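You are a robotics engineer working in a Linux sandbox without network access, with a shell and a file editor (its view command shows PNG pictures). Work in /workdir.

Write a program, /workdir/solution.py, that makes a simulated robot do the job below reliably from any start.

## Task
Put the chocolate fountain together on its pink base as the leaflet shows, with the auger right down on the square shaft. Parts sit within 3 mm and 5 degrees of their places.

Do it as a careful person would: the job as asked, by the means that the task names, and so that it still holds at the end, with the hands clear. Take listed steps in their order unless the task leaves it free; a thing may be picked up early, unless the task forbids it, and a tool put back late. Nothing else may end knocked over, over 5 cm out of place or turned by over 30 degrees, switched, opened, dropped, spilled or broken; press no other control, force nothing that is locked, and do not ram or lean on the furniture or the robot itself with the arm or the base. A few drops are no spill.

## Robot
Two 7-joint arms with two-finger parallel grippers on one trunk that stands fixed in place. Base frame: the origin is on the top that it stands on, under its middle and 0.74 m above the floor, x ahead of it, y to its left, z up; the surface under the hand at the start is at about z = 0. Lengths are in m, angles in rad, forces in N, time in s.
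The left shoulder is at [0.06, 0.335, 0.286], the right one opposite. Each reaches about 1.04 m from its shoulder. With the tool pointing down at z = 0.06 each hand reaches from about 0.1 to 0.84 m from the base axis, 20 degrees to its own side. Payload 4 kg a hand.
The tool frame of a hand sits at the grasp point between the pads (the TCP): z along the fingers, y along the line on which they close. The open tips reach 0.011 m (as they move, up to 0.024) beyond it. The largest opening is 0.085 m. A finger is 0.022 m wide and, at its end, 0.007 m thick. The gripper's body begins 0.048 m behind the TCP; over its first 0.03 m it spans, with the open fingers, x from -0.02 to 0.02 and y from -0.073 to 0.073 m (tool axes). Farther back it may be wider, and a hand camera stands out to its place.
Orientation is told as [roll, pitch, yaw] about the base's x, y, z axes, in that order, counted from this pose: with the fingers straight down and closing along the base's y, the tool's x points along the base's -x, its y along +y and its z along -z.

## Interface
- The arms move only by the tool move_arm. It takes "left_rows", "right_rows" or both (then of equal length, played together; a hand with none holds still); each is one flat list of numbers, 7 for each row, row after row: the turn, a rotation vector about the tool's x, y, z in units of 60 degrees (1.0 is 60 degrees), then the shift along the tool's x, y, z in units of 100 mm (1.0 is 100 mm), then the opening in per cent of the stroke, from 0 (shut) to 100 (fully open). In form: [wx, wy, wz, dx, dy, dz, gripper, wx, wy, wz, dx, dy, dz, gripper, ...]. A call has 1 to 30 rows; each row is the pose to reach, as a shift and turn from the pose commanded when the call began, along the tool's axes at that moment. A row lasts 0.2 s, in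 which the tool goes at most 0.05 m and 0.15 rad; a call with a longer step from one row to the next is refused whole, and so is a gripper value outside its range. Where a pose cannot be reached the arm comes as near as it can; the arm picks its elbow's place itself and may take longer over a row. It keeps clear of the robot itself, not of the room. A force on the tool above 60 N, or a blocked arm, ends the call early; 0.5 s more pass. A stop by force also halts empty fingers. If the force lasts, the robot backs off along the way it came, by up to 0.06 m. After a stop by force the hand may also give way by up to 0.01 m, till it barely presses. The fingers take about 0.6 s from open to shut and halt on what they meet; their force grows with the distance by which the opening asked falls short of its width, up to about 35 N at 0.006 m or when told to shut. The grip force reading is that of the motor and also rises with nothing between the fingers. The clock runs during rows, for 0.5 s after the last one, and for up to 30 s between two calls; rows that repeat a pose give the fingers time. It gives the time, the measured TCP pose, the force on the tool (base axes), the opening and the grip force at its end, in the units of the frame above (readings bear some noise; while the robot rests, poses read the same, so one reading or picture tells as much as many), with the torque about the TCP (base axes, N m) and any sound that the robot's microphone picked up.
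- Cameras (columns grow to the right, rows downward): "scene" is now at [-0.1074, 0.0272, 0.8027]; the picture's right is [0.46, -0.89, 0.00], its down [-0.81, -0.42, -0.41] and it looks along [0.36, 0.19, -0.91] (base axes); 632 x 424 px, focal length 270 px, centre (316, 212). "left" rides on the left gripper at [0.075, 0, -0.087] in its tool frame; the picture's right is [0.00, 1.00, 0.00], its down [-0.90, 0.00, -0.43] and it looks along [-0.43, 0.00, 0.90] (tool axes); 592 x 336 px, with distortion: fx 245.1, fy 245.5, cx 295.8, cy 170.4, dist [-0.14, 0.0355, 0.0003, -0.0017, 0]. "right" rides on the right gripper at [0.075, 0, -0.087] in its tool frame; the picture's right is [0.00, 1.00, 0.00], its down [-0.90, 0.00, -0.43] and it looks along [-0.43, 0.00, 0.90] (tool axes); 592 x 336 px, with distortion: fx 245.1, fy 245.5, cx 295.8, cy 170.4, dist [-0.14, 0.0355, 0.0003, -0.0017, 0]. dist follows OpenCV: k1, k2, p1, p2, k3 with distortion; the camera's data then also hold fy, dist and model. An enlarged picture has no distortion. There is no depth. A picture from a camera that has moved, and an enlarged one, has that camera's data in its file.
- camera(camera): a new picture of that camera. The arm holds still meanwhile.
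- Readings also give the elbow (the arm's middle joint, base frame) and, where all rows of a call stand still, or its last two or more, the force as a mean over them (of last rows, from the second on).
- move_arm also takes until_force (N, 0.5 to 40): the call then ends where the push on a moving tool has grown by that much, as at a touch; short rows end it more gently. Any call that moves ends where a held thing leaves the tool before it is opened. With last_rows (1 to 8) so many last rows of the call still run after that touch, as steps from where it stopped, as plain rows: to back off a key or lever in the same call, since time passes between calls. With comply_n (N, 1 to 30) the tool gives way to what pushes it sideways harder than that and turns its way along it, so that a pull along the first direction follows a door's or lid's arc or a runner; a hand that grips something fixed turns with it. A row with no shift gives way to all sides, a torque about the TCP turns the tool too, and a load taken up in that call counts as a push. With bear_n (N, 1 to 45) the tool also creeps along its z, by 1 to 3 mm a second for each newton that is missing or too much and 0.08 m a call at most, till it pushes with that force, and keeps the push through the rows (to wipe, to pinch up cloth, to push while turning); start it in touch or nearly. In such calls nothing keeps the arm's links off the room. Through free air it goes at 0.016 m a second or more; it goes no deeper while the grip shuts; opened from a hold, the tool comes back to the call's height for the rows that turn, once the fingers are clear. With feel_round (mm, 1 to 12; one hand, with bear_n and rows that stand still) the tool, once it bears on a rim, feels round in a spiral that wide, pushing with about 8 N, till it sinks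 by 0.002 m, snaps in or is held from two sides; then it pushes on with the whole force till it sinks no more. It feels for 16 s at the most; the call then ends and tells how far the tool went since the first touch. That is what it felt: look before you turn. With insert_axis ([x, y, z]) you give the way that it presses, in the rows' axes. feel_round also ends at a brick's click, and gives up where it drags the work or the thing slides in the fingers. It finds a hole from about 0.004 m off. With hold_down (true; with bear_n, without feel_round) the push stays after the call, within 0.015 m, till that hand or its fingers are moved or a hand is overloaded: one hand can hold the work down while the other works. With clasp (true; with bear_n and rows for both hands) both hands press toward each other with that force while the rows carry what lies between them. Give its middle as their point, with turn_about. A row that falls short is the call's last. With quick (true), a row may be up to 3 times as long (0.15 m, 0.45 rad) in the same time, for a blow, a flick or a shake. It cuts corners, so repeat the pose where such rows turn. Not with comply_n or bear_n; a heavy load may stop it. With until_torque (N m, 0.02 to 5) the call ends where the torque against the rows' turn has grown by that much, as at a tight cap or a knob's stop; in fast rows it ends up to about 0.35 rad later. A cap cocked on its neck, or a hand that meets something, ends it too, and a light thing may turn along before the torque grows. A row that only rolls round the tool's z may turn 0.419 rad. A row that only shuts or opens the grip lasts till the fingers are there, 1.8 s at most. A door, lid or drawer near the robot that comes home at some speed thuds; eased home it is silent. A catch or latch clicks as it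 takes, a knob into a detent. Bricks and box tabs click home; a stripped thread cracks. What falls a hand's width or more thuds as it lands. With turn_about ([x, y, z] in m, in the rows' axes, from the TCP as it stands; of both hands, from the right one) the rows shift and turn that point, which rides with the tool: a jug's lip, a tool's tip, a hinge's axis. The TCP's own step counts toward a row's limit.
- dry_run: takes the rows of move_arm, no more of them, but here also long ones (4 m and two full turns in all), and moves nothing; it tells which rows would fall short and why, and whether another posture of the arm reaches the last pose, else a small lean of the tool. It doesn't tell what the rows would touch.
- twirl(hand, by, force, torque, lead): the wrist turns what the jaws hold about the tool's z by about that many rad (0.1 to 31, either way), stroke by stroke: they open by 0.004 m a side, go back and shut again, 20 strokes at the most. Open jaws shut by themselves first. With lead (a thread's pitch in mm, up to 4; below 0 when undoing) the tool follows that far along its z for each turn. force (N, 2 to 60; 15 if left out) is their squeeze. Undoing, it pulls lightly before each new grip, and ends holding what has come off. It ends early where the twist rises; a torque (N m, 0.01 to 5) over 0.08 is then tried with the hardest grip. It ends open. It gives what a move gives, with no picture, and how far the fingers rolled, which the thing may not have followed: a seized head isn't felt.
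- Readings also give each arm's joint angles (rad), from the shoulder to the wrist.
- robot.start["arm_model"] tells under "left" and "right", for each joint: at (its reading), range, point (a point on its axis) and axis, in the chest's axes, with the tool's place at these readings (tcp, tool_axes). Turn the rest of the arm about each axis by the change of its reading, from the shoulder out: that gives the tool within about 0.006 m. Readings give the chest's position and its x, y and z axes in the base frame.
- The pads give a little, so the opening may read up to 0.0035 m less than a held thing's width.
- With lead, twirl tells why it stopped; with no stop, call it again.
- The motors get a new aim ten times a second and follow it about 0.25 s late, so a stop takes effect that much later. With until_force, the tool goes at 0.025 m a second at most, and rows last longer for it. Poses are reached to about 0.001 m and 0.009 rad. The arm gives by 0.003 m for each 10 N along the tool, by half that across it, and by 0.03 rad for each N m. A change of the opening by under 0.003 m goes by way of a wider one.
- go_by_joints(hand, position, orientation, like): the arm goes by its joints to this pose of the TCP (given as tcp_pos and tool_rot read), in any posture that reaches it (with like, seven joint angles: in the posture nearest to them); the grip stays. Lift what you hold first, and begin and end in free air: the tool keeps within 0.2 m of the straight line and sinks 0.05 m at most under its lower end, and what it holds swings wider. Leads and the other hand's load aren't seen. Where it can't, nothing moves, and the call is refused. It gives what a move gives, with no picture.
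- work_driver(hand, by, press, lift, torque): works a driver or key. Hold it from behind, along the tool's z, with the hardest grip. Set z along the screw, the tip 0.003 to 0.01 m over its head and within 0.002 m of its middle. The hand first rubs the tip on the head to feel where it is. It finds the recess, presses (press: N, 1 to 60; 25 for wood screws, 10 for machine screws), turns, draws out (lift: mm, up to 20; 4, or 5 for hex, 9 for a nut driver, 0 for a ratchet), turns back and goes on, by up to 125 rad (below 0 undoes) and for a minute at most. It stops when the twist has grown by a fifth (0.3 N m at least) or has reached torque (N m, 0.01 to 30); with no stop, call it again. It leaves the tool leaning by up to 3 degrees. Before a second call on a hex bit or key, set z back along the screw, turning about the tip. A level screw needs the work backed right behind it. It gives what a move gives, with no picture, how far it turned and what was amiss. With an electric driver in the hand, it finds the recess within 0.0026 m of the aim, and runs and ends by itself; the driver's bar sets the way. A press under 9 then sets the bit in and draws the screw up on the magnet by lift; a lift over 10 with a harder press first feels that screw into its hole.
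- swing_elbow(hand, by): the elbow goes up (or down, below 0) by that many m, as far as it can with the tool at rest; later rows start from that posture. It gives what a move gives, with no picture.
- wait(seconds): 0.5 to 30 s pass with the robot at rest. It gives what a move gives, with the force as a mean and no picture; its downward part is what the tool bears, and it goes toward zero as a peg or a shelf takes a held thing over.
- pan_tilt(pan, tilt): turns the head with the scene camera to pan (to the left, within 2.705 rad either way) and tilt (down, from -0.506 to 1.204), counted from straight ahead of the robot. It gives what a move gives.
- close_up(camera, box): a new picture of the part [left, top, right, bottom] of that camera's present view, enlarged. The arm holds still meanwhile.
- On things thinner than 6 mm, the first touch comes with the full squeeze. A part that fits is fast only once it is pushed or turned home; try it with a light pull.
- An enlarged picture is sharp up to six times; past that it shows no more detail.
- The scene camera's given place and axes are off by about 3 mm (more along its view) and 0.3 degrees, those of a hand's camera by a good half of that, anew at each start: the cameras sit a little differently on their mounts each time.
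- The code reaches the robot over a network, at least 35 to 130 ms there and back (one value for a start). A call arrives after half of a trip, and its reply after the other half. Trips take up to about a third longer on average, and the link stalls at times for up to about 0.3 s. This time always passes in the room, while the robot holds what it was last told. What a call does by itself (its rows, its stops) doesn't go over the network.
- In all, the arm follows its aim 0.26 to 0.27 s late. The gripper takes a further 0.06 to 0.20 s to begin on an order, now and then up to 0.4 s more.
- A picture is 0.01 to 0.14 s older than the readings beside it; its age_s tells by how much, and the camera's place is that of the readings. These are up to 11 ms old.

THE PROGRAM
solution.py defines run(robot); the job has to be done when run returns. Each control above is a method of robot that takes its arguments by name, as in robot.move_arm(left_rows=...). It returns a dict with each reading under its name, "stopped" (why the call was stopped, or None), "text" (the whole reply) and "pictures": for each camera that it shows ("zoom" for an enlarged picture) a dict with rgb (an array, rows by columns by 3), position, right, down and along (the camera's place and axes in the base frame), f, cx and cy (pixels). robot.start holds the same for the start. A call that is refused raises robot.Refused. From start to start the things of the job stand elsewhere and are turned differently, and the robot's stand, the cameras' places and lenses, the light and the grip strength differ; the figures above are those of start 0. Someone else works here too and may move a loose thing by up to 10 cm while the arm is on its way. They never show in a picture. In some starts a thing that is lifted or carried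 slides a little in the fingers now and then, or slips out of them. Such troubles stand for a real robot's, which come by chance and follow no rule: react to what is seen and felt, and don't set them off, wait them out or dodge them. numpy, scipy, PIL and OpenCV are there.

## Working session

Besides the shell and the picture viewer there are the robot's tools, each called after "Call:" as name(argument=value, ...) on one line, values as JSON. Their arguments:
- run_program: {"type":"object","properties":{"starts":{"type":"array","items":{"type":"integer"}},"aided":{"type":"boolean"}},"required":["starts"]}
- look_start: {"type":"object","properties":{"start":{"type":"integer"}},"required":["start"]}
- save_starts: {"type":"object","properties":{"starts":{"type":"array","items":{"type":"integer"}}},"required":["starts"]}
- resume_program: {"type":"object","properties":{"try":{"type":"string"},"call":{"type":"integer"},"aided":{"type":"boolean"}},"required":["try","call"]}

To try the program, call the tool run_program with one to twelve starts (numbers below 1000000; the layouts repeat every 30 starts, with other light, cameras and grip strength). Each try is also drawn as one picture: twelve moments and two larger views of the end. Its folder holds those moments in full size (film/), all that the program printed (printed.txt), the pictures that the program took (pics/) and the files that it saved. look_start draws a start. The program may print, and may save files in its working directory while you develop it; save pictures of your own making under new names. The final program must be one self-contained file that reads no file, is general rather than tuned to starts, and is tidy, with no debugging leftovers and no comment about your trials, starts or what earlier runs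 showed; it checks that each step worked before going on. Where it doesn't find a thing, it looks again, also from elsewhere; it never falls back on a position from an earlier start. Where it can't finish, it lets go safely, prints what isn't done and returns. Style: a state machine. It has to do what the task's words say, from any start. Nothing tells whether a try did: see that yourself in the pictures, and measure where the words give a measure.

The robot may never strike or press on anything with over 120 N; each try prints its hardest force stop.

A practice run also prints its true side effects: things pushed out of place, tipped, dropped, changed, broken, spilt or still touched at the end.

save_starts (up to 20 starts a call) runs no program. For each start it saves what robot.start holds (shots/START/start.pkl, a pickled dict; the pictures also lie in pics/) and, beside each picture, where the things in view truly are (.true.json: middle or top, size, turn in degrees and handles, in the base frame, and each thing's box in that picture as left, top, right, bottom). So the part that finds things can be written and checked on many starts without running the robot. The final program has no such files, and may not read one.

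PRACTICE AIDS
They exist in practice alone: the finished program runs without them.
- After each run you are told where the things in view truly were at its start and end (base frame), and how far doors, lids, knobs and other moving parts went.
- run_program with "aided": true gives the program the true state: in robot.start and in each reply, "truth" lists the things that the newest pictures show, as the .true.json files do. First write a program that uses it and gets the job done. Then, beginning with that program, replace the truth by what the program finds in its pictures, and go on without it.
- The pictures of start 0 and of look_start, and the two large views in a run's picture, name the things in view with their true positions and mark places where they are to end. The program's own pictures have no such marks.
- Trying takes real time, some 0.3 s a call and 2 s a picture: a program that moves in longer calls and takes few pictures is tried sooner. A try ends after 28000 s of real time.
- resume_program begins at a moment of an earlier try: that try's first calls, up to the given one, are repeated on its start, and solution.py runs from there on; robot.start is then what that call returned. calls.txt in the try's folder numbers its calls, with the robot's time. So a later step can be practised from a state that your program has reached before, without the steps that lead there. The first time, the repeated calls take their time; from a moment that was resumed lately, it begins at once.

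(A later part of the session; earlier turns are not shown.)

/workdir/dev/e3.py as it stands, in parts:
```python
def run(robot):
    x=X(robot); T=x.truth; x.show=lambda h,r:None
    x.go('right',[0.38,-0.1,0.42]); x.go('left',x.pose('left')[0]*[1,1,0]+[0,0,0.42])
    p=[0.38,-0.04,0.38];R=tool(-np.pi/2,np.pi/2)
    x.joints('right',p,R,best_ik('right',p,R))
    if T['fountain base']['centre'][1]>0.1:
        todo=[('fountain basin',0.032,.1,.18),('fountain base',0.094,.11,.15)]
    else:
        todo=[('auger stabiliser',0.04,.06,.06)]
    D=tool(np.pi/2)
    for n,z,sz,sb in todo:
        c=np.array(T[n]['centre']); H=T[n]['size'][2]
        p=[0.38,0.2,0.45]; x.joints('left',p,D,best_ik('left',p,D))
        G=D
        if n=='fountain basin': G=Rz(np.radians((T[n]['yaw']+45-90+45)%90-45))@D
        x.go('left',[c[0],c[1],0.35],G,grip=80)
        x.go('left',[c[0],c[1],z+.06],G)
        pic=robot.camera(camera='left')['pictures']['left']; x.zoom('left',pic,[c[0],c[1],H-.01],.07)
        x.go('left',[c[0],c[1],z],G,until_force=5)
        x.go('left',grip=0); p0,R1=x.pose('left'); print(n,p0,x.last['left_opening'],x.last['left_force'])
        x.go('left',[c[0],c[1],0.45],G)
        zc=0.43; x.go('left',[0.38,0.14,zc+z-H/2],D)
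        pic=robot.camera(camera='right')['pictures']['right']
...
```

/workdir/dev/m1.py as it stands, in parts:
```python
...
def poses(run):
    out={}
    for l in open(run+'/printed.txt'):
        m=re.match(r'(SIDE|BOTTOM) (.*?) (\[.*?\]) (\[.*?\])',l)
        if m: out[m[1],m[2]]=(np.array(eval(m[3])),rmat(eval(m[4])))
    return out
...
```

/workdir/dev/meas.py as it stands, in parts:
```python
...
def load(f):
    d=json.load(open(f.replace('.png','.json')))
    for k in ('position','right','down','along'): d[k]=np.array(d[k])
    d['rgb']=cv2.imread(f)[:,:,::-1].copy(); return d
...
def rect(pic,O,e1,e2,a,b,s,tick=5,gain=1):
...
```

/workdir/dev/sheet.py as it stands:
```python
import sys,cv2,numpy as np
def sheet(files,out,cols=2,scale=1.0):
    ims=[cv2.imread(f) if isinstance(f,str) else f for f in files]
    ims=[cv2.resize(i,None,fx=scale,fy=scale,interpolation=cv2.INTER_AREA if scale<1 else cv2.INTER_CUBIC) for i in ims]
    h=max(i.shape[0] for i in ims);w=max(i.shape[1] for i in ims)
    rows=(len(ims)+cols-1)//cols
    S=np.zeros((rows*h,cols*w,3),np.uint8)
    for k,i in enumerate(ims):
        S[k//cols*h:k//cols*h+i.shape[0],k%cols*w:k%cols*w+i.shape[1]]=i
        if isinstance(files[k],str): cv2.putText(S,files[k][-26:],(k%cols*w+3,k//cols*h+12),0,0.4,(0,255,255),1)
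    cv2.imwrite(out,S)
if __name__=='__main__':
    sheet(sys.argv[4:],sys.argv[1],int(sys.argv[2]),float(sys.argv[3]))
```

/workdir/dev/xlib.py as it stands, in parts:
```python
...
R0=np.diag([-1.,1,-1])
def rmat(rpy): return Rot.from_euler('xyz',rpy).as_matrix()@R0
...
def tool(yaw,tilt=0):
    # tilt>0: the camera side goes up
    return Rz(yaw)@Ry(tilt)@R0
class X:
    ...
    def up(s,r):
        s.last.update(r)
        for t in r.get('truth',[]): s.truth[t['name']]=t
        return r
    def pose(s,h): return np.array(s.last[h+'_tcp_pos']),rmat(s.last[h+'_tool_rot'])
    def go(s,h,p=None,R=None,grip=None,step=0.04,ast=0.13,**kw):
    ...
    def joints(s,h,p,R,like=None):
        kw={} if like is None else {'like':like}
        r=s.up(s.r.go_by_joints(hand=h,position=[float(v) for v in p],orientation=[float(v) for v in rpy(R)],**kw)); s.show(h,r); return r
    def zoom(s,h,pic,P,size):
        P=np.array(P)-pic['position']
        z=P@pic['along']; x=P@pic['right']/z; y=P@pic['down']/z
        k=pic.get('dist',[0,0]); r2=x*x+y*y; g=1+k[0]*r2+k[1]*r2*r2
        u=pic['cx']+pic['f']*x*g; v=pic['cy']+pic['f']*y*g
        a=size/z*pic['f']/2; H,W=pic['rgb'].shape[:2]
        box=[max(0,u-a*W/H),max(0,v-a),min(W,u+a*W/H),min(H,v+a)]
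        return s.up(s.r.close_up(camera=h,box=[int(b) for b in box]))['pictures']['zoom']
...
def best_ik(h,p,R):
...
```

View /workdir/pics/a.png

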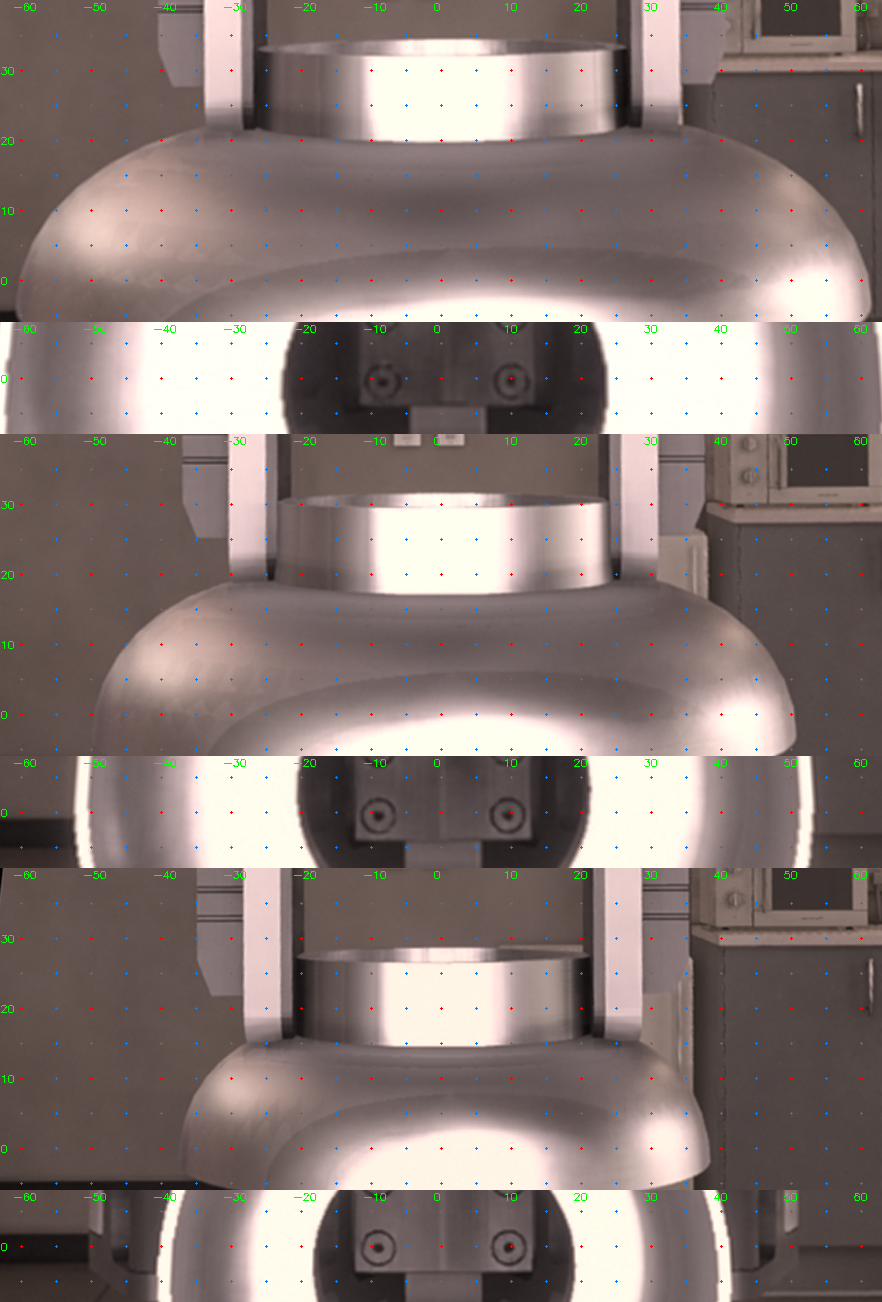

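Call:
run_program(starts=[6,9], aided=true)

```text
start 6: the program ran to its end; ended at 73 s after 46 calls; force stops 0; side effects: none; picture: runs/006_start6/film.png
truly, at the start (base frame, m): fountain base middle [0.276, 0.145, 0.042], turned -156.0 degrees; fountain basin middle [0.359, 0.378, 0.018], turned -172.0 degrees; fountain auger middle [0.224, 0.454, 0.083], turned -72.0 degrees; fountain tower middle [0.396, 0.546, 0.078], turned 94.0 degrees; large fountain tier middle [0.274, -0.045, 0.018], turned -104.0 degrees; middle fountain tier middle [0.082, -0.166, 0.016], turned -148.0 degrees; small fountain tier middle [0.348, -0.217, 0.015], turned 97.0 degrees; auger stabiliser middle [0.246, -0.326, 0.017], turned 107.0 degrees; leaflet middle [0.567, 0.009, 0.133], turned -99.0 degrees
truly, at the end (base frame, m): fountain base middle [0.277, 0.147, 0.042], turned 180.0 degrees; fountain basin middle [0.361, 0.377, 0.018], turned -172.0 degrees; fountain auger middle [0.224, 0.454, 0.083], turned -72.0 degrees; fountain tower middle [0.396, 0.546, 0.078], turned 94.0 degrees; large fountain tier middle [0.274, -0.045, 0.018], turned -104.0 degrees; middle fountain tier middle [0.082, -0.166, 0.016], turned -148.0 degrees; small fountain tier middle [0.348, -0.217, 0.015], turned 97.0 degrees; fountain crown middle [0.132, 0.568, 0.014], turned 168.0 degrees; auger stabiliser middle [0.246, -0.326, 0.017], turned 107.0 degrees; leaflet middle [0.567, 0.009, 0.133], turned -99.0 degrees
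solution.py:80: UserWarning: Gimbal lock detected. Setting third angle to zero since it is not possible to uniquely determine all angles.
  x.joints('right',p,R,best_ik('right',p,R))
fountain basin [0.3599 0.3773 0.0349] 0.0 [0.1, 0.2, 4.7]
SIDE fountain basin [0.3791, 0.1406, 0.4447] [0.005, 0.003, 1.565] 0.032 [-0.3, 0.6, 0.2]
SIDE fountain basin2 [0.3791, 0.1403, 0.3635] [0.0, 0.0, 1.574] 0.032 [-0.3, 0.1, -0.9]
BOTTOM fountain basin [0.3812, 0.1723, 0.3994] [-3.075, 1.487, -1.497] 0.032
fountain base [0.2757 0.1433 0.0937] 0.0104 [2.4, 0.2, 0.8]
SIDE fountain base [0.3791, 0.1401, 0.4808] [0.005, 0.0, 1.569] 0.094 [0.4, 0.4, -11.6]
SIDE fountain base2 [0.3809, 0.1395, 0.4044] [0.0, -0.002, 1.567] 0.094 [0.3, 0.7, -10.4]

start 9: the program ran to its end; ended at 46 s after 26 calls; force stops 0; side effects: none; picture: runs/006_start9/film.png
truly, at the start (base frame, m): fountain base middle [0.178, -0.139, 0.042], turned 120.0 degrees; fountain basin middle [0.181, 0.151, 0.018], turned 54.0 degrees; fountain auger middle [0.307, 0.395, 0.083], turned -73.0 degrees; fountain tower middle [0.217, 0.341, 0.078], turned 45.0 degrees; large fountain tier middle [0.361, -0.152, 0.018], turned -83.0 degrees; middle fountain tier middle [0.444, -0.309, 0.016], turned 70.0 degrees; small fountain tier middle [0.316, -0.464, 0.015], turned -56.0 degrees; fountain crown middle [0.4, 0.274, 0.014], turned -81.0 degrees; auger stabiliser middle [0.358, 0.051, 0.017], turned -59.0 degrees; leaflet middle [0.571, -0.002, 0.133], turned -89.0 degrees
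truly, at the end (base frame, m): fountain base middle [0.178, -0.139, 0.042], turned 120.0 degrees; fountain basin middle [0.181, 0.151, 0.018], turned 54.0 degrees; fountain auger middle [0.307, 0.395, 0.083], turned -73.0 degrees; fountain tower middle [0.217, 0.341, 0.078], turned 45.0 degrees; large fountain tier middle [0.361, -0.152, 0.018], turned -83.0 degrees; middle fountain tier middle [0.444, -0.309, 0.016], turned 70.0 degrees; small fountain tier middle [0.316, -0.464, 0.015], turned -56.0 degrees; fountain crown middle [0.4, 0.274, 0.014], turned -81.0 degrees; auger stabiliser middle [0.359, 0.052, 0.017], turned -45.0 degrees; leaflet middle [0.571, -0.002, 0.133], turned -89.0 degrees
solution.py:80: UserWarning: Gimbal lock detected. Setting third angle to zero since it is not possible to uniquely determine all angles.
  x.joints('right',p,R,best_ik('right',p,R))
auger stabiliser [0.3595 0.0499 0.0406] 0.0159 [0.1, 0.3, 0.0]
SIDE auger stabiliser [0.3798, 0.1414, 0.4528] [0.002, 0.0, 1.572] 0.04 [0.2, 1.2, -0.5]
SIDE auger stabiliser2 [0.3813, 0.1386, 0.3735] [0.0, 0.002, 1.572] 0.04 [-0.6, 0.3, 1.2]
BOTTOM auger stabiliser [0.3803, 0.1801, 0.4003] [-3.14, 1.485, -1.567] 0.04
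```

```bash
cd /workdir; ls runs/006_start6/pics/*zoom.png runs/006_start9/pics/*zoom.png | xargs -n1 basename | tr '\n' ' '; A=($(ls runs/006_start6/pics/*zoom.png)); B=($(ls runs/006_start9/pics/*zoom.png)); python3 dev/sheet.py pics/a.png 3 1 ${A[0]} ${A[4]} ${A[5]} ${B[0]} ${B[1]} ${B[3]}
```

```text
010_zoom.png 018_zoom.png 021_zoom.png 024_zoom.png 038_zoom.png 046_zoom.png 049_zoom.png 010_zoom.png 018_zoom.png 021_zoom.png 024_zoom.png 
```

View /workdir/pics/a.png

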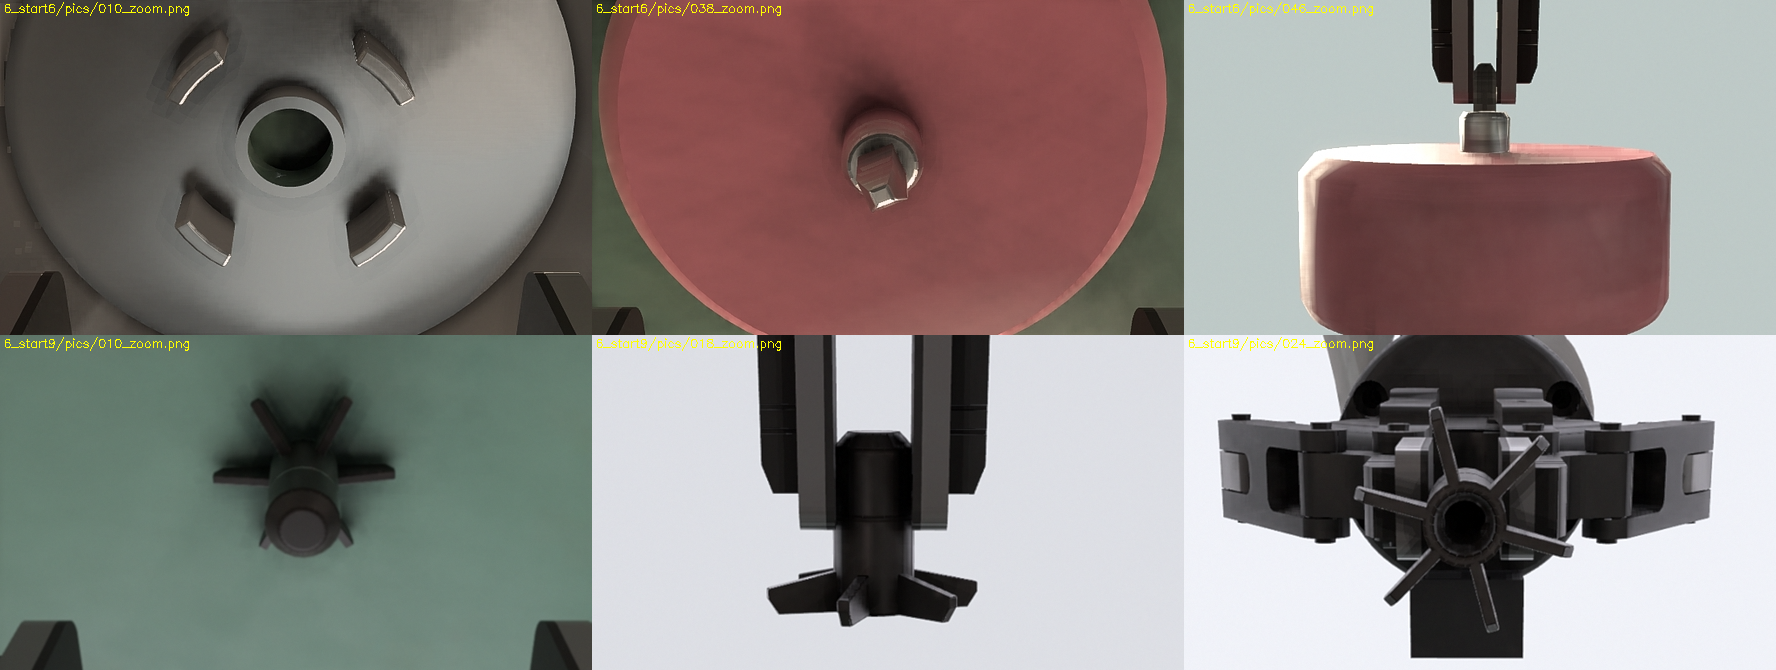

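```bash
cd /workdir; cat > dev/m3.py <<'E'
from m1 import *
def side(r,n,f,z,a,b,s,g=1):
    p,R=poses(r)['SIDE',n]; return rect(load(f'{r}/pics/{f}_zoom.png'),p+R[:,2]*z,R[:,1],-R[:,2],a,b,s,gain=g)
def bot(r,n,f,z,a,s,g=1):
    p,R=poses(r)['BOTTOM',n]; return rect(load(f'{r}/pics/{f}_zoom.png'),p+R[:,2]*z,R[:,1],R[:,0],(-a,a),(-a,a),s,gain=g)
def hs(L):
    H=max(i.shape[0] for i in L); return np.hstack([np.pad(i,((0,H-i.shape[0]),(0,0),(0,0))) for i in L])
if __name__=='__main__':
    a=side('runs/006_start6','fountain base','046',.0937,(-80,20),(-5,90),6)
    b=side('runs/006_start9','auger stabiliser','018',.0406,(-25,25),(-5,38),12,1.8)
    c=bot('runs/006_start9','auger stabiliser','024',.0406,24,12,1.8)
    cv2.imwrite('pics/a.png',hs([a,b,c]))
E
python3 dev/m3.py
sed -i "s/(T\[n\]\['yaw'\]+45-90+45)%90-45/(T[n]['yaw']+45+45)%90-45/; s/todo=\[('fountain basin',0.032,.1,.18),('fountain base',0.094,.11,.15)\]/todo=[('fountain basin',0.029,.1,.18)]/" dev/e3.py; sed -i "s/(T\[n\]\['yaw'\]+45+45)%90-45/(T[n]['yaw']+45+45)%90-45+45/" dev/e3.py; grep -n "todo=\|yaw" dev/e3.py;  cat dev/xlib.py dev/e3.py > solution.py
```

```text
7:        todo=[('fountain basin',0.029,.1,.18)]
9:        todo=[('auger stabiliser',0.04,.06,.06)]
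15:        if n=='fountain basin': G=Rz(np.radians((T[n]['yaw']+45+45)%90-45+45))@D
```

View /workdir/pics/a.png

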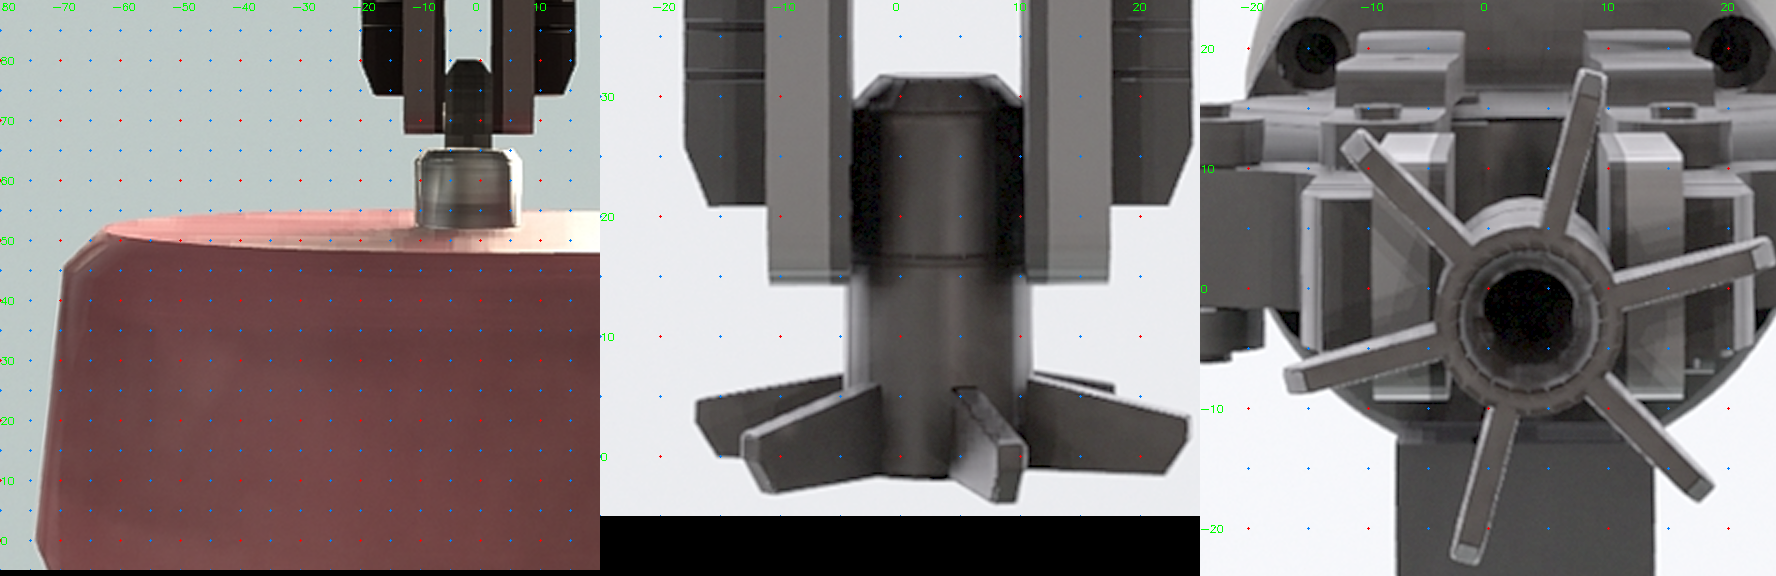

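Call:
run_program(starts=[6], aided=true)

```text
start 6: the program ran to its end; ended at 45 s after 26 calls; force stops 0; side effects: none; picture: runs/007_start6/film.png
truly, at the start (base frame, m): fountain base middle [0.276, 0.145, 0.042], turned -156.0 degrees; fountain basin middle [0.359, 0.378, 0.018], turned -172.0 degrees; fountain auger middle [0.224, 0.454, 0.083], turned -72.0 degrees; fountain tower middle [0.396, 0.546, 0.078], turned 94.0 degrees; large fountain tier middle [0.274, -0.045, 0.018], turned -104.0 degrees; middle fountain tier middle [0.082, -0.166, 0.016], turned -148.0 degrees; small fountain tier middle [0.348, -0.217, 0.015], turned 97.0 degrees; auger stabiliser middle [0.246, -0.326, 0.017], turned 107.0 degrees; leaflet middle [0.567, 0.009, 0.133], turned -99.0 degrees
truly, at the end (base frame, m): fountain base middle [0.276, 0.145, 0.042], turned -156.0 degrees; fountain basin middle [0.284, 0.367, 0.018], turned 175.0 degrees; fountain auger middle [0.224, 0.454, 0.083], turned -72.0 degrees; fountain tower middle [0.396, 0.546, 0.078], turned 94.0 degrees; large fountain tier middle [0.274, -0.045, 0.018], turned -104.0 degrees; middle fountain tier middle [0.082, -0.166, 0.016], turned -148.0 degrees; small fountain tier middle [0.348, -0.217, 0.015], turned 97.0 degrees; fountain crown middle [0.132, 0.568, 0.014], turned 168.0 degrees; auger stabiliser middle [0.246, -0.326, 0.017], turned 107.0 degrees; leaflet middle [0.567, 0.009, 0.133], turned -99.0 degrees
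solution.py:80: UserWarning: Gimbal lock detected. Setting third angle to zero since it is not possible to uniquely determine all angles.
  x.joints('right',p,R,best_ik('right',p,R))
fountain basin [0.3587 0.3769 0.0314] 0.0157 [1.0, -1.3, 3.0]
SIDE fountain basin [0.3798, 0.1396, 0.4416] [0.0, 0.002, 1.571] 0.029 [0.6, 0.3, -1.9]
SIDE fountain basin2 [0.3785, 0.141, 0.3613] [0.0, 0.002, 1.571] 0.029 [-0.4, 0.1, -2.2]
BOTTOM fountain basin [0.382, 0.1704, 0.3995] [3.11, 1.487, -1.598] 0.029
```

```bash
cd /workdir; A=($(ls runs/007_start6/pics/*zoom.png)); python3 dev/sheet.py pics/a.png 2 1 ${A[@]}; cut -c1-60 runs/007_start6/calls.txt | tr '\n' ';'
```

```text
1 1.4 s move_arm;2 2.6 s move_arm;3 8.2 s go_by_joints;4 13.2 s go_by_joints;5 15.1 s move_arm;6 17.1 s move_arm;7 17.1 s camera;8 17.2 s close_up;9 20.2 s move_arm;10 21.8 s move_arm;11 24.5 s move_arm;12 26.6 s move_arm;13 26.7 s camera;14 26.7 s close_up;15 27.9 s move_arm;16 28.0 s camera;17 28.0 s close_up;18 31.3 s move_arm;19 31.3 s camera;20 31.4 s close_up;21 34.6 s move_arm;22 36.1 s move_arm;23 38.9 s move_arm;24 40.4 s move_arm;25 42.0 s move_arm;26 44.5 s move_arm;
```

View /workdir/pics/a.png

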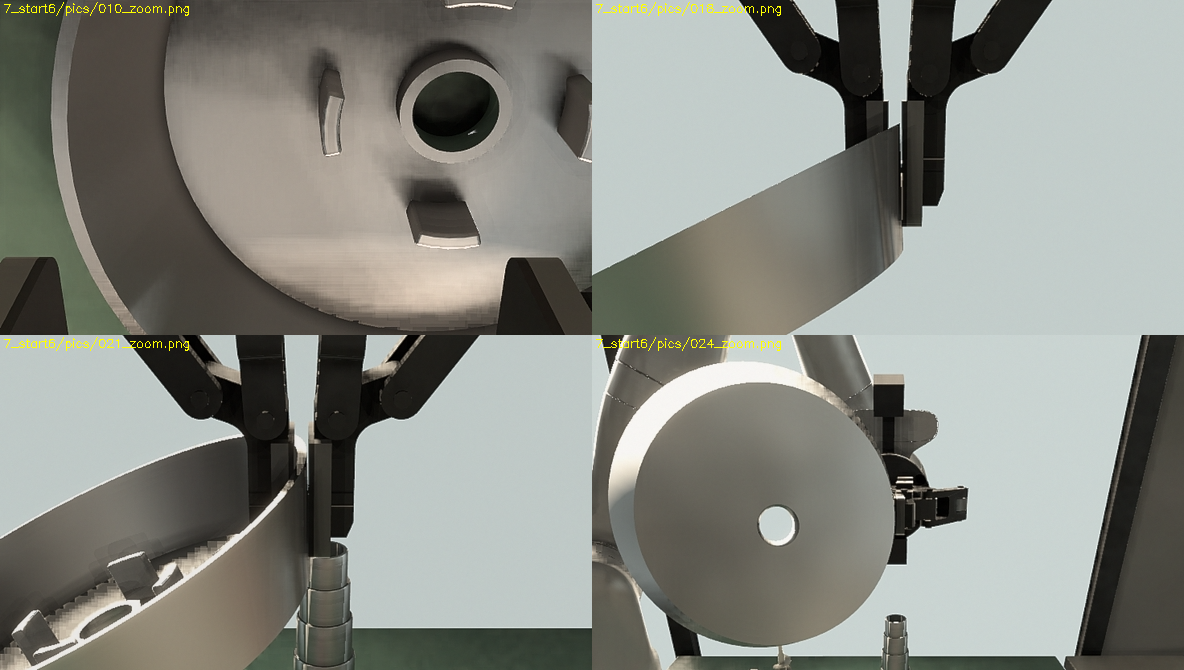

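```bash
cd /workdir
cat > dev/e4.py <<'E'
def run(robot):
    x=X(robot); x.show=lambda h,r:None
    out=[]; h='right'
    x.go('left',[0.25,0.55,0.45]); x.go(h,x.pose(h)[0]*[1,1,0]+[0,0,.42])
    cmd={}
    def jt(p,R):
        q0=x.last[h+'_joint angles']; like=best_ik(h,p,R)
        r=x.joints(h,p,R,like); cmd['p']=np.array(p,float); cmd['R']=R
        out.append(dict(kind='j',q0=q0,like=like,p=cmd['p'],R=R,r={k:v for k,v in r.items() if k!='truth'}))
    def mv(p,R,step=.04,hold=0):
        p=np.array(p,float); p0,Ra=cmd['p'],cmd['R']; q0=x.last[h+'_joint angles']
        d=Ra.T@(p-p0); w=Rot.from_matrix(Ra.T@R).as_rotvec()
        n=max(1,int(np.ceil(max(np.linalg.norm(d)/step,np.linalg.norm(w)/.13)))); rows=[]
        for i in range(1,n+1+hold): f=min(1,i/n); rows+=list(w*f/(np.pi/3))+list(d*f*10)+[100]
        r=x.up(robot.move_arm(right_rows=[float(v) for v in rows])); cmd['p']=p; cmd['R']=R
        out.append(dict(kind='m',q0=q0,p0=p0,R0=Ra,p=p,R=R,r={k:v for k,v in r.items() if k!='truth'}))
    d=np.radians
    jt([.35,-.2,.4],tool(d(180)))
    for p,R in (([.35,-.2,.3],tool(d(180))),([.3,.05,.35],tool(d(200))),([.45,-.4,.33],tool(d(140))),([.3,-.5,.33],tool(d(100))),([.3,-.1,.35],tool(d(230),d(20))),
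                ([.35,.1,.35],tool(d(240),d(60))),([.3,0,.3],tool(d(270),d(60))),([.3,-.2,.3],tool(d(280),d(65))),([.3,-.2,.15],tool(d(280),d(65))),([.3,-.2,.35],tool(d(280),d(65))),([.45,-.3,.35],tool(d(200),d(40))),([.35,-.2,.3],tool(d(180)))):
        mv(p,R)
    p=cmd['p'].copy(); R=cmd['R']
    for dp in ([.0005,0,0],[.0005,0,0],[.0005,0,0],[-.0005,0,0],[-.0005,0,0],[0,.0005,0],[0,.0005,0],[0,-.0005,0],[0,-.0005,0],[0,0,-.001],[0,0,-.001],[0,0,-.001],[0,0,-.01],[0,0,-.01],[0,0,-.01],[0,0,0]):
        p=p+dp; mv(p,R,hold=1)
    pickle.dump(out,open('log.pkl','wb'))
E
cat dev/xlib.py dev/e4.py > solution.py
```

```text
(no output)
```

Call:
run_program(starts=[0])

```text
start 0: the program ran to its end; ended at 56 s after 31 calls; force stops 0; side effects: none; picture: runs/008_start0/film.png
truly, at the start (base frame, m): fountain base middle [0.147, 0.201, 0.042], turned -1.0 degrees; fountain basin middle [0.224, 0.433, 0.018], turned 81.0 degrees; fountain auger middle [0.376, 0.555, 0.083], turned -59.0 degrees; fountain tower middle [0.307, 0.249, 0.078], turned -26.0 degrees; large fountain tier middle [0.26, 0.042, 0.018], turned -97.0 degrees; middle fountain tier middle [0.295, -0.145, 0.016], turned -124.0 degrees; small fountain tier middle [0.114, -0.229, 0.015], turned -2.0 degrees; fountain crown middle [0.175, 0.661, 0.014], turned -137.0 degrees; auger stabiliser middle [0.351, 0.171, 0.017], turned 17.0 degrees; leaflet middle [0.599, 0.272, 0.133], turned -89.0 degrees
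truly, at the end (base frame, m): fountain base middle [0.147, 0.201, 0.042], turned -1.0 degrees; fountain basin middle [0.224, 0.433, 0.018], turned 81.0 degrees; fountain auger middle [0.376, 0.555, 0.083], turned -59.0 degrees; fountain tower middle [0.307, 0.249, 0.078], turned -26.0 degrees; large fountain tier middle [0.26, 0.042, 0.018], turned -97.0 degrees; middle fountain tier middle [0.295, -0.145, 0.016], turned -124.0 degrees; small fountain tier middle [0.114, -0.229, 0.015], turned -2.0 degrees; auger stabiliser middle [0.351, 0.171, 0.017], turned 17.0 degrees
```

```bash
cd /workdir; ls runs/008_start0; cat > dev/k3.py <<'E'
exec(open('dev/xlib.py').read())
np.set_printoptions(precision=3,suppress=True,linewidth=170)
st=pickle.load(open('shots/0/start.pkl','rb')); m=st['arm_model']['right']
def fk(q):
    P=np.array(m['point']);A=np.array(m['axis']);R=np.eye(3);t=np.zeros(3);ax=[];pt=[]
    for j in range(7):
        ax.append(R@A[j]);pt.append(R@P[j]+t)
        r=Rot.from_rotvec((q[j]-m['at'][j])*A[j]).as_matrix(); t=t+R@(P[j]-r@P[j]); R=R@r
    p=R@m['tcp']+t; ax=np.array(ax);pt=np.array(pt)
    J=np.vstack([np.cross(ax,p-pt).T,ax.T])
    return p+st['chest position'],R@np.array(m['tool_axes']).T,J
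for o in pickle.load(open('runs/008_start0/log.pkl','rb')):
    r=o['r']; p=np.array(r['right_tcp_pos']); R=rmat(r['right_tool_rot']); q=np.array(r['right_joint angles'])
    s=f"{o['kind']} {r['time']} e{(p-o['p'])*1000} {Rot.from_matrix(R@o['R'].T).as_rotvec()*1000} fk{(fk(q)[0]-p)*1000}"
    if o['kind']=='m' and np.linalg.norm(o['p']-o['p0'])>.05:
        z=np.array(o['q0']); w=Rot.from_matrix(o['R0'].T@o['R']).as_rotvec()
        for f in np.linspace(0,1,60):
            for _ in range(2):
                a,B,J=fk(z); e=np.r_[o['p0']+(o['p']-o['p0'])*f-a,Rot.from_matrix(o['R0']@Rot.from_rotvec(w*f).as_matrix()@B.T).as_rotvec()]
                z=z+J.T@np.linalg.solve(J@J.T+1e-5*np.eye(6),e)
        s+=f"\n      q{q} minnorm-q{z-q}"
    if o['kind']=='j': s+=f"{q} {o['like']}"
    print(s)
E
python3 dev/k3.py
```

```text
calls.txt
film
film.png
log.pkl
pics
printed.txt
solution.py
j 12.2 e[ 0.  -0.2  0. ] [ 2.    -0.002 -1.593] fk[ 0.121 -0.419  0.601][ 0.539  0.003  0.126  1.557 -0.002  1.58  -0.414] [0.421, 0.008, -0.0, 1.554, 0.0, 1.579, -0.421]
m 13.3 e[ 0.9 -0.8 -0.6] [ 0.001  2.    -0.593] fk[0.137 0.127 0.27 ]
      q[ 0.522  0.044  0.115  1.841 -0.007  1.258 -0.405] minnorm-q[ 0.013 -0.003  0.008  0.002  0.002 -0.    -0.005]
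m 15.3 e[-1.4 -0.4 -0.6] [-1.202 -2.56  -5.475] fk[-0.228 -0.023  0.494]
      q[ 0.901  0.333 -0.159  1.321  0.054  1.491 -0.712] minnorm-q[ 0.012  0.002  0.023 -0.005 -0.009  0.002  0.016]
m 18.5 e[-0.2 -1.5 -2.1] [0.    0.    3.539] fk[-0.53   0.003 -0.228]
      q[ 0.155  0.213  0.431  1.566 -0.091  1.384 -0.412] minnorm-q[-0.023 -0.003 -0.035 -0.007  0.009  0.005 -0.016]
m 20.4 e[-0.9 -1.5  1.7] [-1.271 -4.288  1.675] fk[-0.122 -0.126  0.336]
      q[ 0.003 -0.061  0.599  1.829  0.033  1.36  -0.808] minnorm-q[ 0.013  0.003  0.007  0.004  0.001 -0.004 -0.007]
m 24.8 e[-0.3 -0.7 -1.1] [-3.879  3.258 -1.072] fk[-0.365 -0.242  0.03 ]
      q[ 0.759 -0.195  0.04   1.953 -0.051  1.044  0.171] minnorm-q[ 0.024 -0.002  0.019 -0.     0.006 -0.003 -0.006]
m 28.8 e[-0.5  0.5  1. ] [1.223 4.498 4.187] fk[-0.043 -0.402  0.099]
      q[ 2.112 -0.007  1.244  2.265  0.784 -0.223 -0.677] minnorm-q[-0.637  0.02  -0.656 -0.007 -3.221  0.444  3.2  ]
m 30.9 e[ 0.2  1.  -1.5] [-0.195  1.501 -0.606] fk[-0.497  0.131  0.072]
      q[ 2.229 -0.471  1.676  2.379  1.946 -0.489 -0.956] minnorm-q[ 0.002  0.078  0.073 -0.001 -0.048 -0.102  0.053]
m 32.6 e[-0.7  0.  -0.3] [ 5.967 -1.922 -2.089] fk[ 0.005 -0.084 -0.133]
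      q[ 1.751 -0.663  1.885  2.208  2.637 -1.134 -0.997] minnorm-q[ 0.008  0.008  0.008 -0.006 -0.002 -0.009  0.001]
m 34.0 e[-0.8 -0.5  1. ] [ 3.339  1.437 -1.922] fk[-0.445 -0.138  0.297]
      q[ 2.    -1.005  2.262  2.299  2.796 -0.768 -0.763] minnorm-q[-0.02  -0.031 -0.046 -0.001  0.054  0.023 -0.067]
m 35.6 e[ 0.9 -0.5 -1.1] [-8.485 -0.614 -1.928] fk[-0.433  0.168  0.311]
      q[ 1.672 -0.494  1.843  2.124  2.541 -1.333 -1.007] minnorm-q[ 0.003 -0.003  0.006  0.002 -0.004 -0.003  0.007]
m 38.6 e[-0.9  1.2  0.9] [-0.489 -5.359 -1.407] fk[ 0.121  0.337 -0.076]
      q[ 1.194  0.768  2.382  2.164  1.943 -1.656 -1.489] minnorm-q[-0.951 -1.003 -2.05  -0.016  0.825  1.047 -0.957]
m 40.4 e[-1.7  0.3 -1.3] [-5.    -0.004  1.593] fk[ 0.437  0.361 -0.288]
      q[ 1.452  0.911  2.145  1.868  2.396 -1.799 -2.419] minnorm-q[-0.174  0.198  0.179 -0.007 -0.08  -0.249  0.235]
m 41.3 e[-0.3 -0.1 -1.1] [-2.    -0.004  3.593] fk[-0.088 -0.548 -0.161]
m 42.3 e[-1.1 -0.1 -0.1] [-2.    -0.004  3.593] fk[ 0.296 -0.318 -0.178]
m 43.2 e[-0.6  0.3 -0.4] [-2.    -0.004  3.593] fk[ 0.144 -0.212  0.258]
m 44.2 e[-0.2  0.3 -0.4] [-2.    -0.004  3.593] fk[ 0.244 -0.212  0.258]
m 45.2 e[ 0.3  0.3 -0.4] [-2.    -0.004  3.593] fk[ 0.244 -0.212  0.258]
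m 46.1 e[ 0.4 -0.2 -0.4] [-2.    -0.004  3.593] fk[ 0.144 -0.212  0.258]
m 47.1 e[ 0.1  0.2 -0.5] [-2.    -0.004  3.593] fk[-0.319  0.04   0.133]
m 48.1 e[0.  0.9 0.6] [-2.    -0.004  3.593] fk[ 0.105  0.109 -0.09 ]
m 49.0 e[-0.4 -0.2  0.4] [-2.    -0.004  3.593] fk[-0.351  0.534  0.102]
m 50.0 e[-0.4 -0.2 -0.2] [-2.    -0.004  3.593] fk[-0.452 -0.038 -0.061]
m 50.9 e[ 0.5  0.2 -0.1] [-2.    -0.004  3.593] fk[-0.113  0.168 -0.15 ]
m 51.9 e[ 0.4  0.4 -0.1] [-2.    -0.004  3.593] fk[0.135 0.196 0.402]
m 52.9 e[-0.3  0.1  0.5] [-2.    -0.004  3.593] fk[ 0.043 -0.47  -0.018]
m 53.8 e[0.3 0.7 0.1] [-2.    -0.004  3.593] fk[ 0.305 -0.518  0.387]
m 54.8 e[0.5 0.2 1.2] [-2.    -0.004  3.593] fk[-0.412  0.547 -0.084]
m 55.8 e[0.5 0.3 1.3] [-2.    -0.004  3.593] fk[-0.407  0.482  0.152]
```

```bash
cd /workdir
cat > dev/e5.py <<'E'
def run(robot):
    x=X(robot); T=x.truth; x.show=lambda h,r:None
    x.go('right',[0.38,-0.1,0.42]); x.go('left',x.pose('left')[0]*[1,1,0]+[0,0,0.42])
    p=[0.38,-0.15,0.38];R=tool(-np.pi/2,1.56)
    x.joints('right',p,R,best_ik('right',p,R))
    for n,yaw,g in (('a',np.pi,60),('b',np.pi/2,100),('c',np.pi/2,50)):
        p=[0.38,0.25,0.3]; D=tool(yaw); x.joints('left',p,D,best_ik('left',p,D)); x.go('left',grip=g); x.go('left',grip=g)
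        pic=robot.camera(camera='right')['pictures']['right']
        x.zoom('right',pic,[0.38,0.25,0.38],.26)
        print('SIDE',n,x.last['left_tcp_pos'],x.last['left_tool_rot'],x.last['left_opening'])
    for pan,tilt in ((1.5,.6),(2.7,.7),(-1.5,.6),(0,.6)):
        robot.pan_tilt(pan=pan,tilt=tilt); robot.camera(camera='scene')
    p=[0.38,0.1,0.45]; D=tool(0,1.2); x.joints('left',p,D,best_ik('left',p,D)); robot.camera(camera='left')
E
cat dev/xlib.py dev/e5.py > solution.py
```

```text
(no output)
```

Call:
run_program(starts=[0], aided=true)

```text
start 0: the program crashed; ended at 37 s after 27 calls; force stops 0; side effects: none; picture: runs/009_start0/film.png
truly, at the start (base frame, m): fountain base middle [0.147, 0.201, 0.042], turned -1.0 degrees; fountain basin middle [0.224, 0.433, 0.018], turned 81.0 degrees; fountain auger middle [0.376, 0.555, 0.083], turned -59.0 degrees; fountain tower middle [0.307, 0.249, 0.078], turned -26.0 degrees; large fountain tier middle [0.26, 0.042, 0.018], turned -97.0 degrees; middle fountain tier middle [0.295, -0.145, 0.016], turned -124.0 degrees; small fountain tier middle [0.114, -0.229, 0.015], turned -2.0 degrees; fountain crown middle [0.175, 0.661, 0.014], turned -137.0 degrees; auger stabiliser middle [0.351, 0.171, 0.017], turned 17.0 degrees; leaflet middle [0.599, 0.272, 0.133], turned -89.0 degrees
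truly, at the end (base frame, m): fountain base middle [0.147, 0.201, 0.042], turned -1.0 degrees; fountain basin middle [0.224, 0.433, 0.018], turned 81.0 degrees; fountain auger middle [0.376, 0.555, 0.083], turned -59.0 degrees; fountain tower middle [0.307, 0.249, 0.078], turned -26.0 degrees; large fountain tier middle [0.26, 0.042, 0.018], turned -97.0 degrees; middle fountain tier middle [0.295, -0.145, 0.016], turned -124.0 degrees; fountain crown middle [0.175, 0.661, 0.014], turned -137.0 degrees; auger stabiliser middle [0.351, 0.171, 0.017], turned 17.0 degrees; leaflet middle [0.599, 0.272, 0.133], turned -89.0 degrees
SIDE a [0.38, 0.2497, 0.3001] [0.0, 0.0, 3.142] 0.0514
SIDE b [0.3799, 0.2496, 0.2996] [0.002, 0.005, 1.571] 0.0851
SIDE c [0.3799, 0.2496, 0.2996] [0.002, 0.005, 1.571] 0.0418
Traceback (most recent call last):
  File "solution.py", line 88, in run
    p=[0.38,0.1,0.45]; D=tool(0,1.2); x.joints('left',p,D,best_ik('left',p,D)); robot.camera(camera='left')
                                      ~~~~~~~~^^^^^^^^^^^^^^^^^^^^^^^^^^^^^^^^
  File "solution.py", line 38, in joints
    r=s.up(s.r.go_by_joints(hand=h,position=[float(v) for v in p],orientation=[float(v) for v in rpy(R)],**kw)); s.show(h,r); return r
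           ~~~~~~~~~~~~~~~~^^^^^^^^^^^^^^^^^^^^^^^^^^^^^^^^^^^^^^^^^^^^^^^^^^^^^^^^^^^^^^^^^^^^^^^^^^^^^^^^^^^
Refused: it found no way there; nothing moved
```

```bash
cd /workdir; cat > dev/m4.py <<'E'
from m3 import *
import glob
r='runs/009_start0'; Z=sorted(glob.glob(r+'/pics/*zoom.png')); P=poses(r); L=[]
for n,f,ax in zip('abc',Z,(0,1,1)):
    p,R=P['SIDE',n]; L.append(rect(load(f),p,R[:,ax],-R[:,2],(-80,110 if ax==0 else 80),(-30,190),2.6,tick=10,gain=1.5))
cv2.imwrite('pics/a.png',hs(L))
sheet(sorted(glob.glob(r+'/pics/*scene.png'))[1:]+sorted(glob.glob(r+'/pics/*left.png'))[1:],'pics/b.png',3,.75)
E
python3 dev/m4.py
```

```text
(no output)
```

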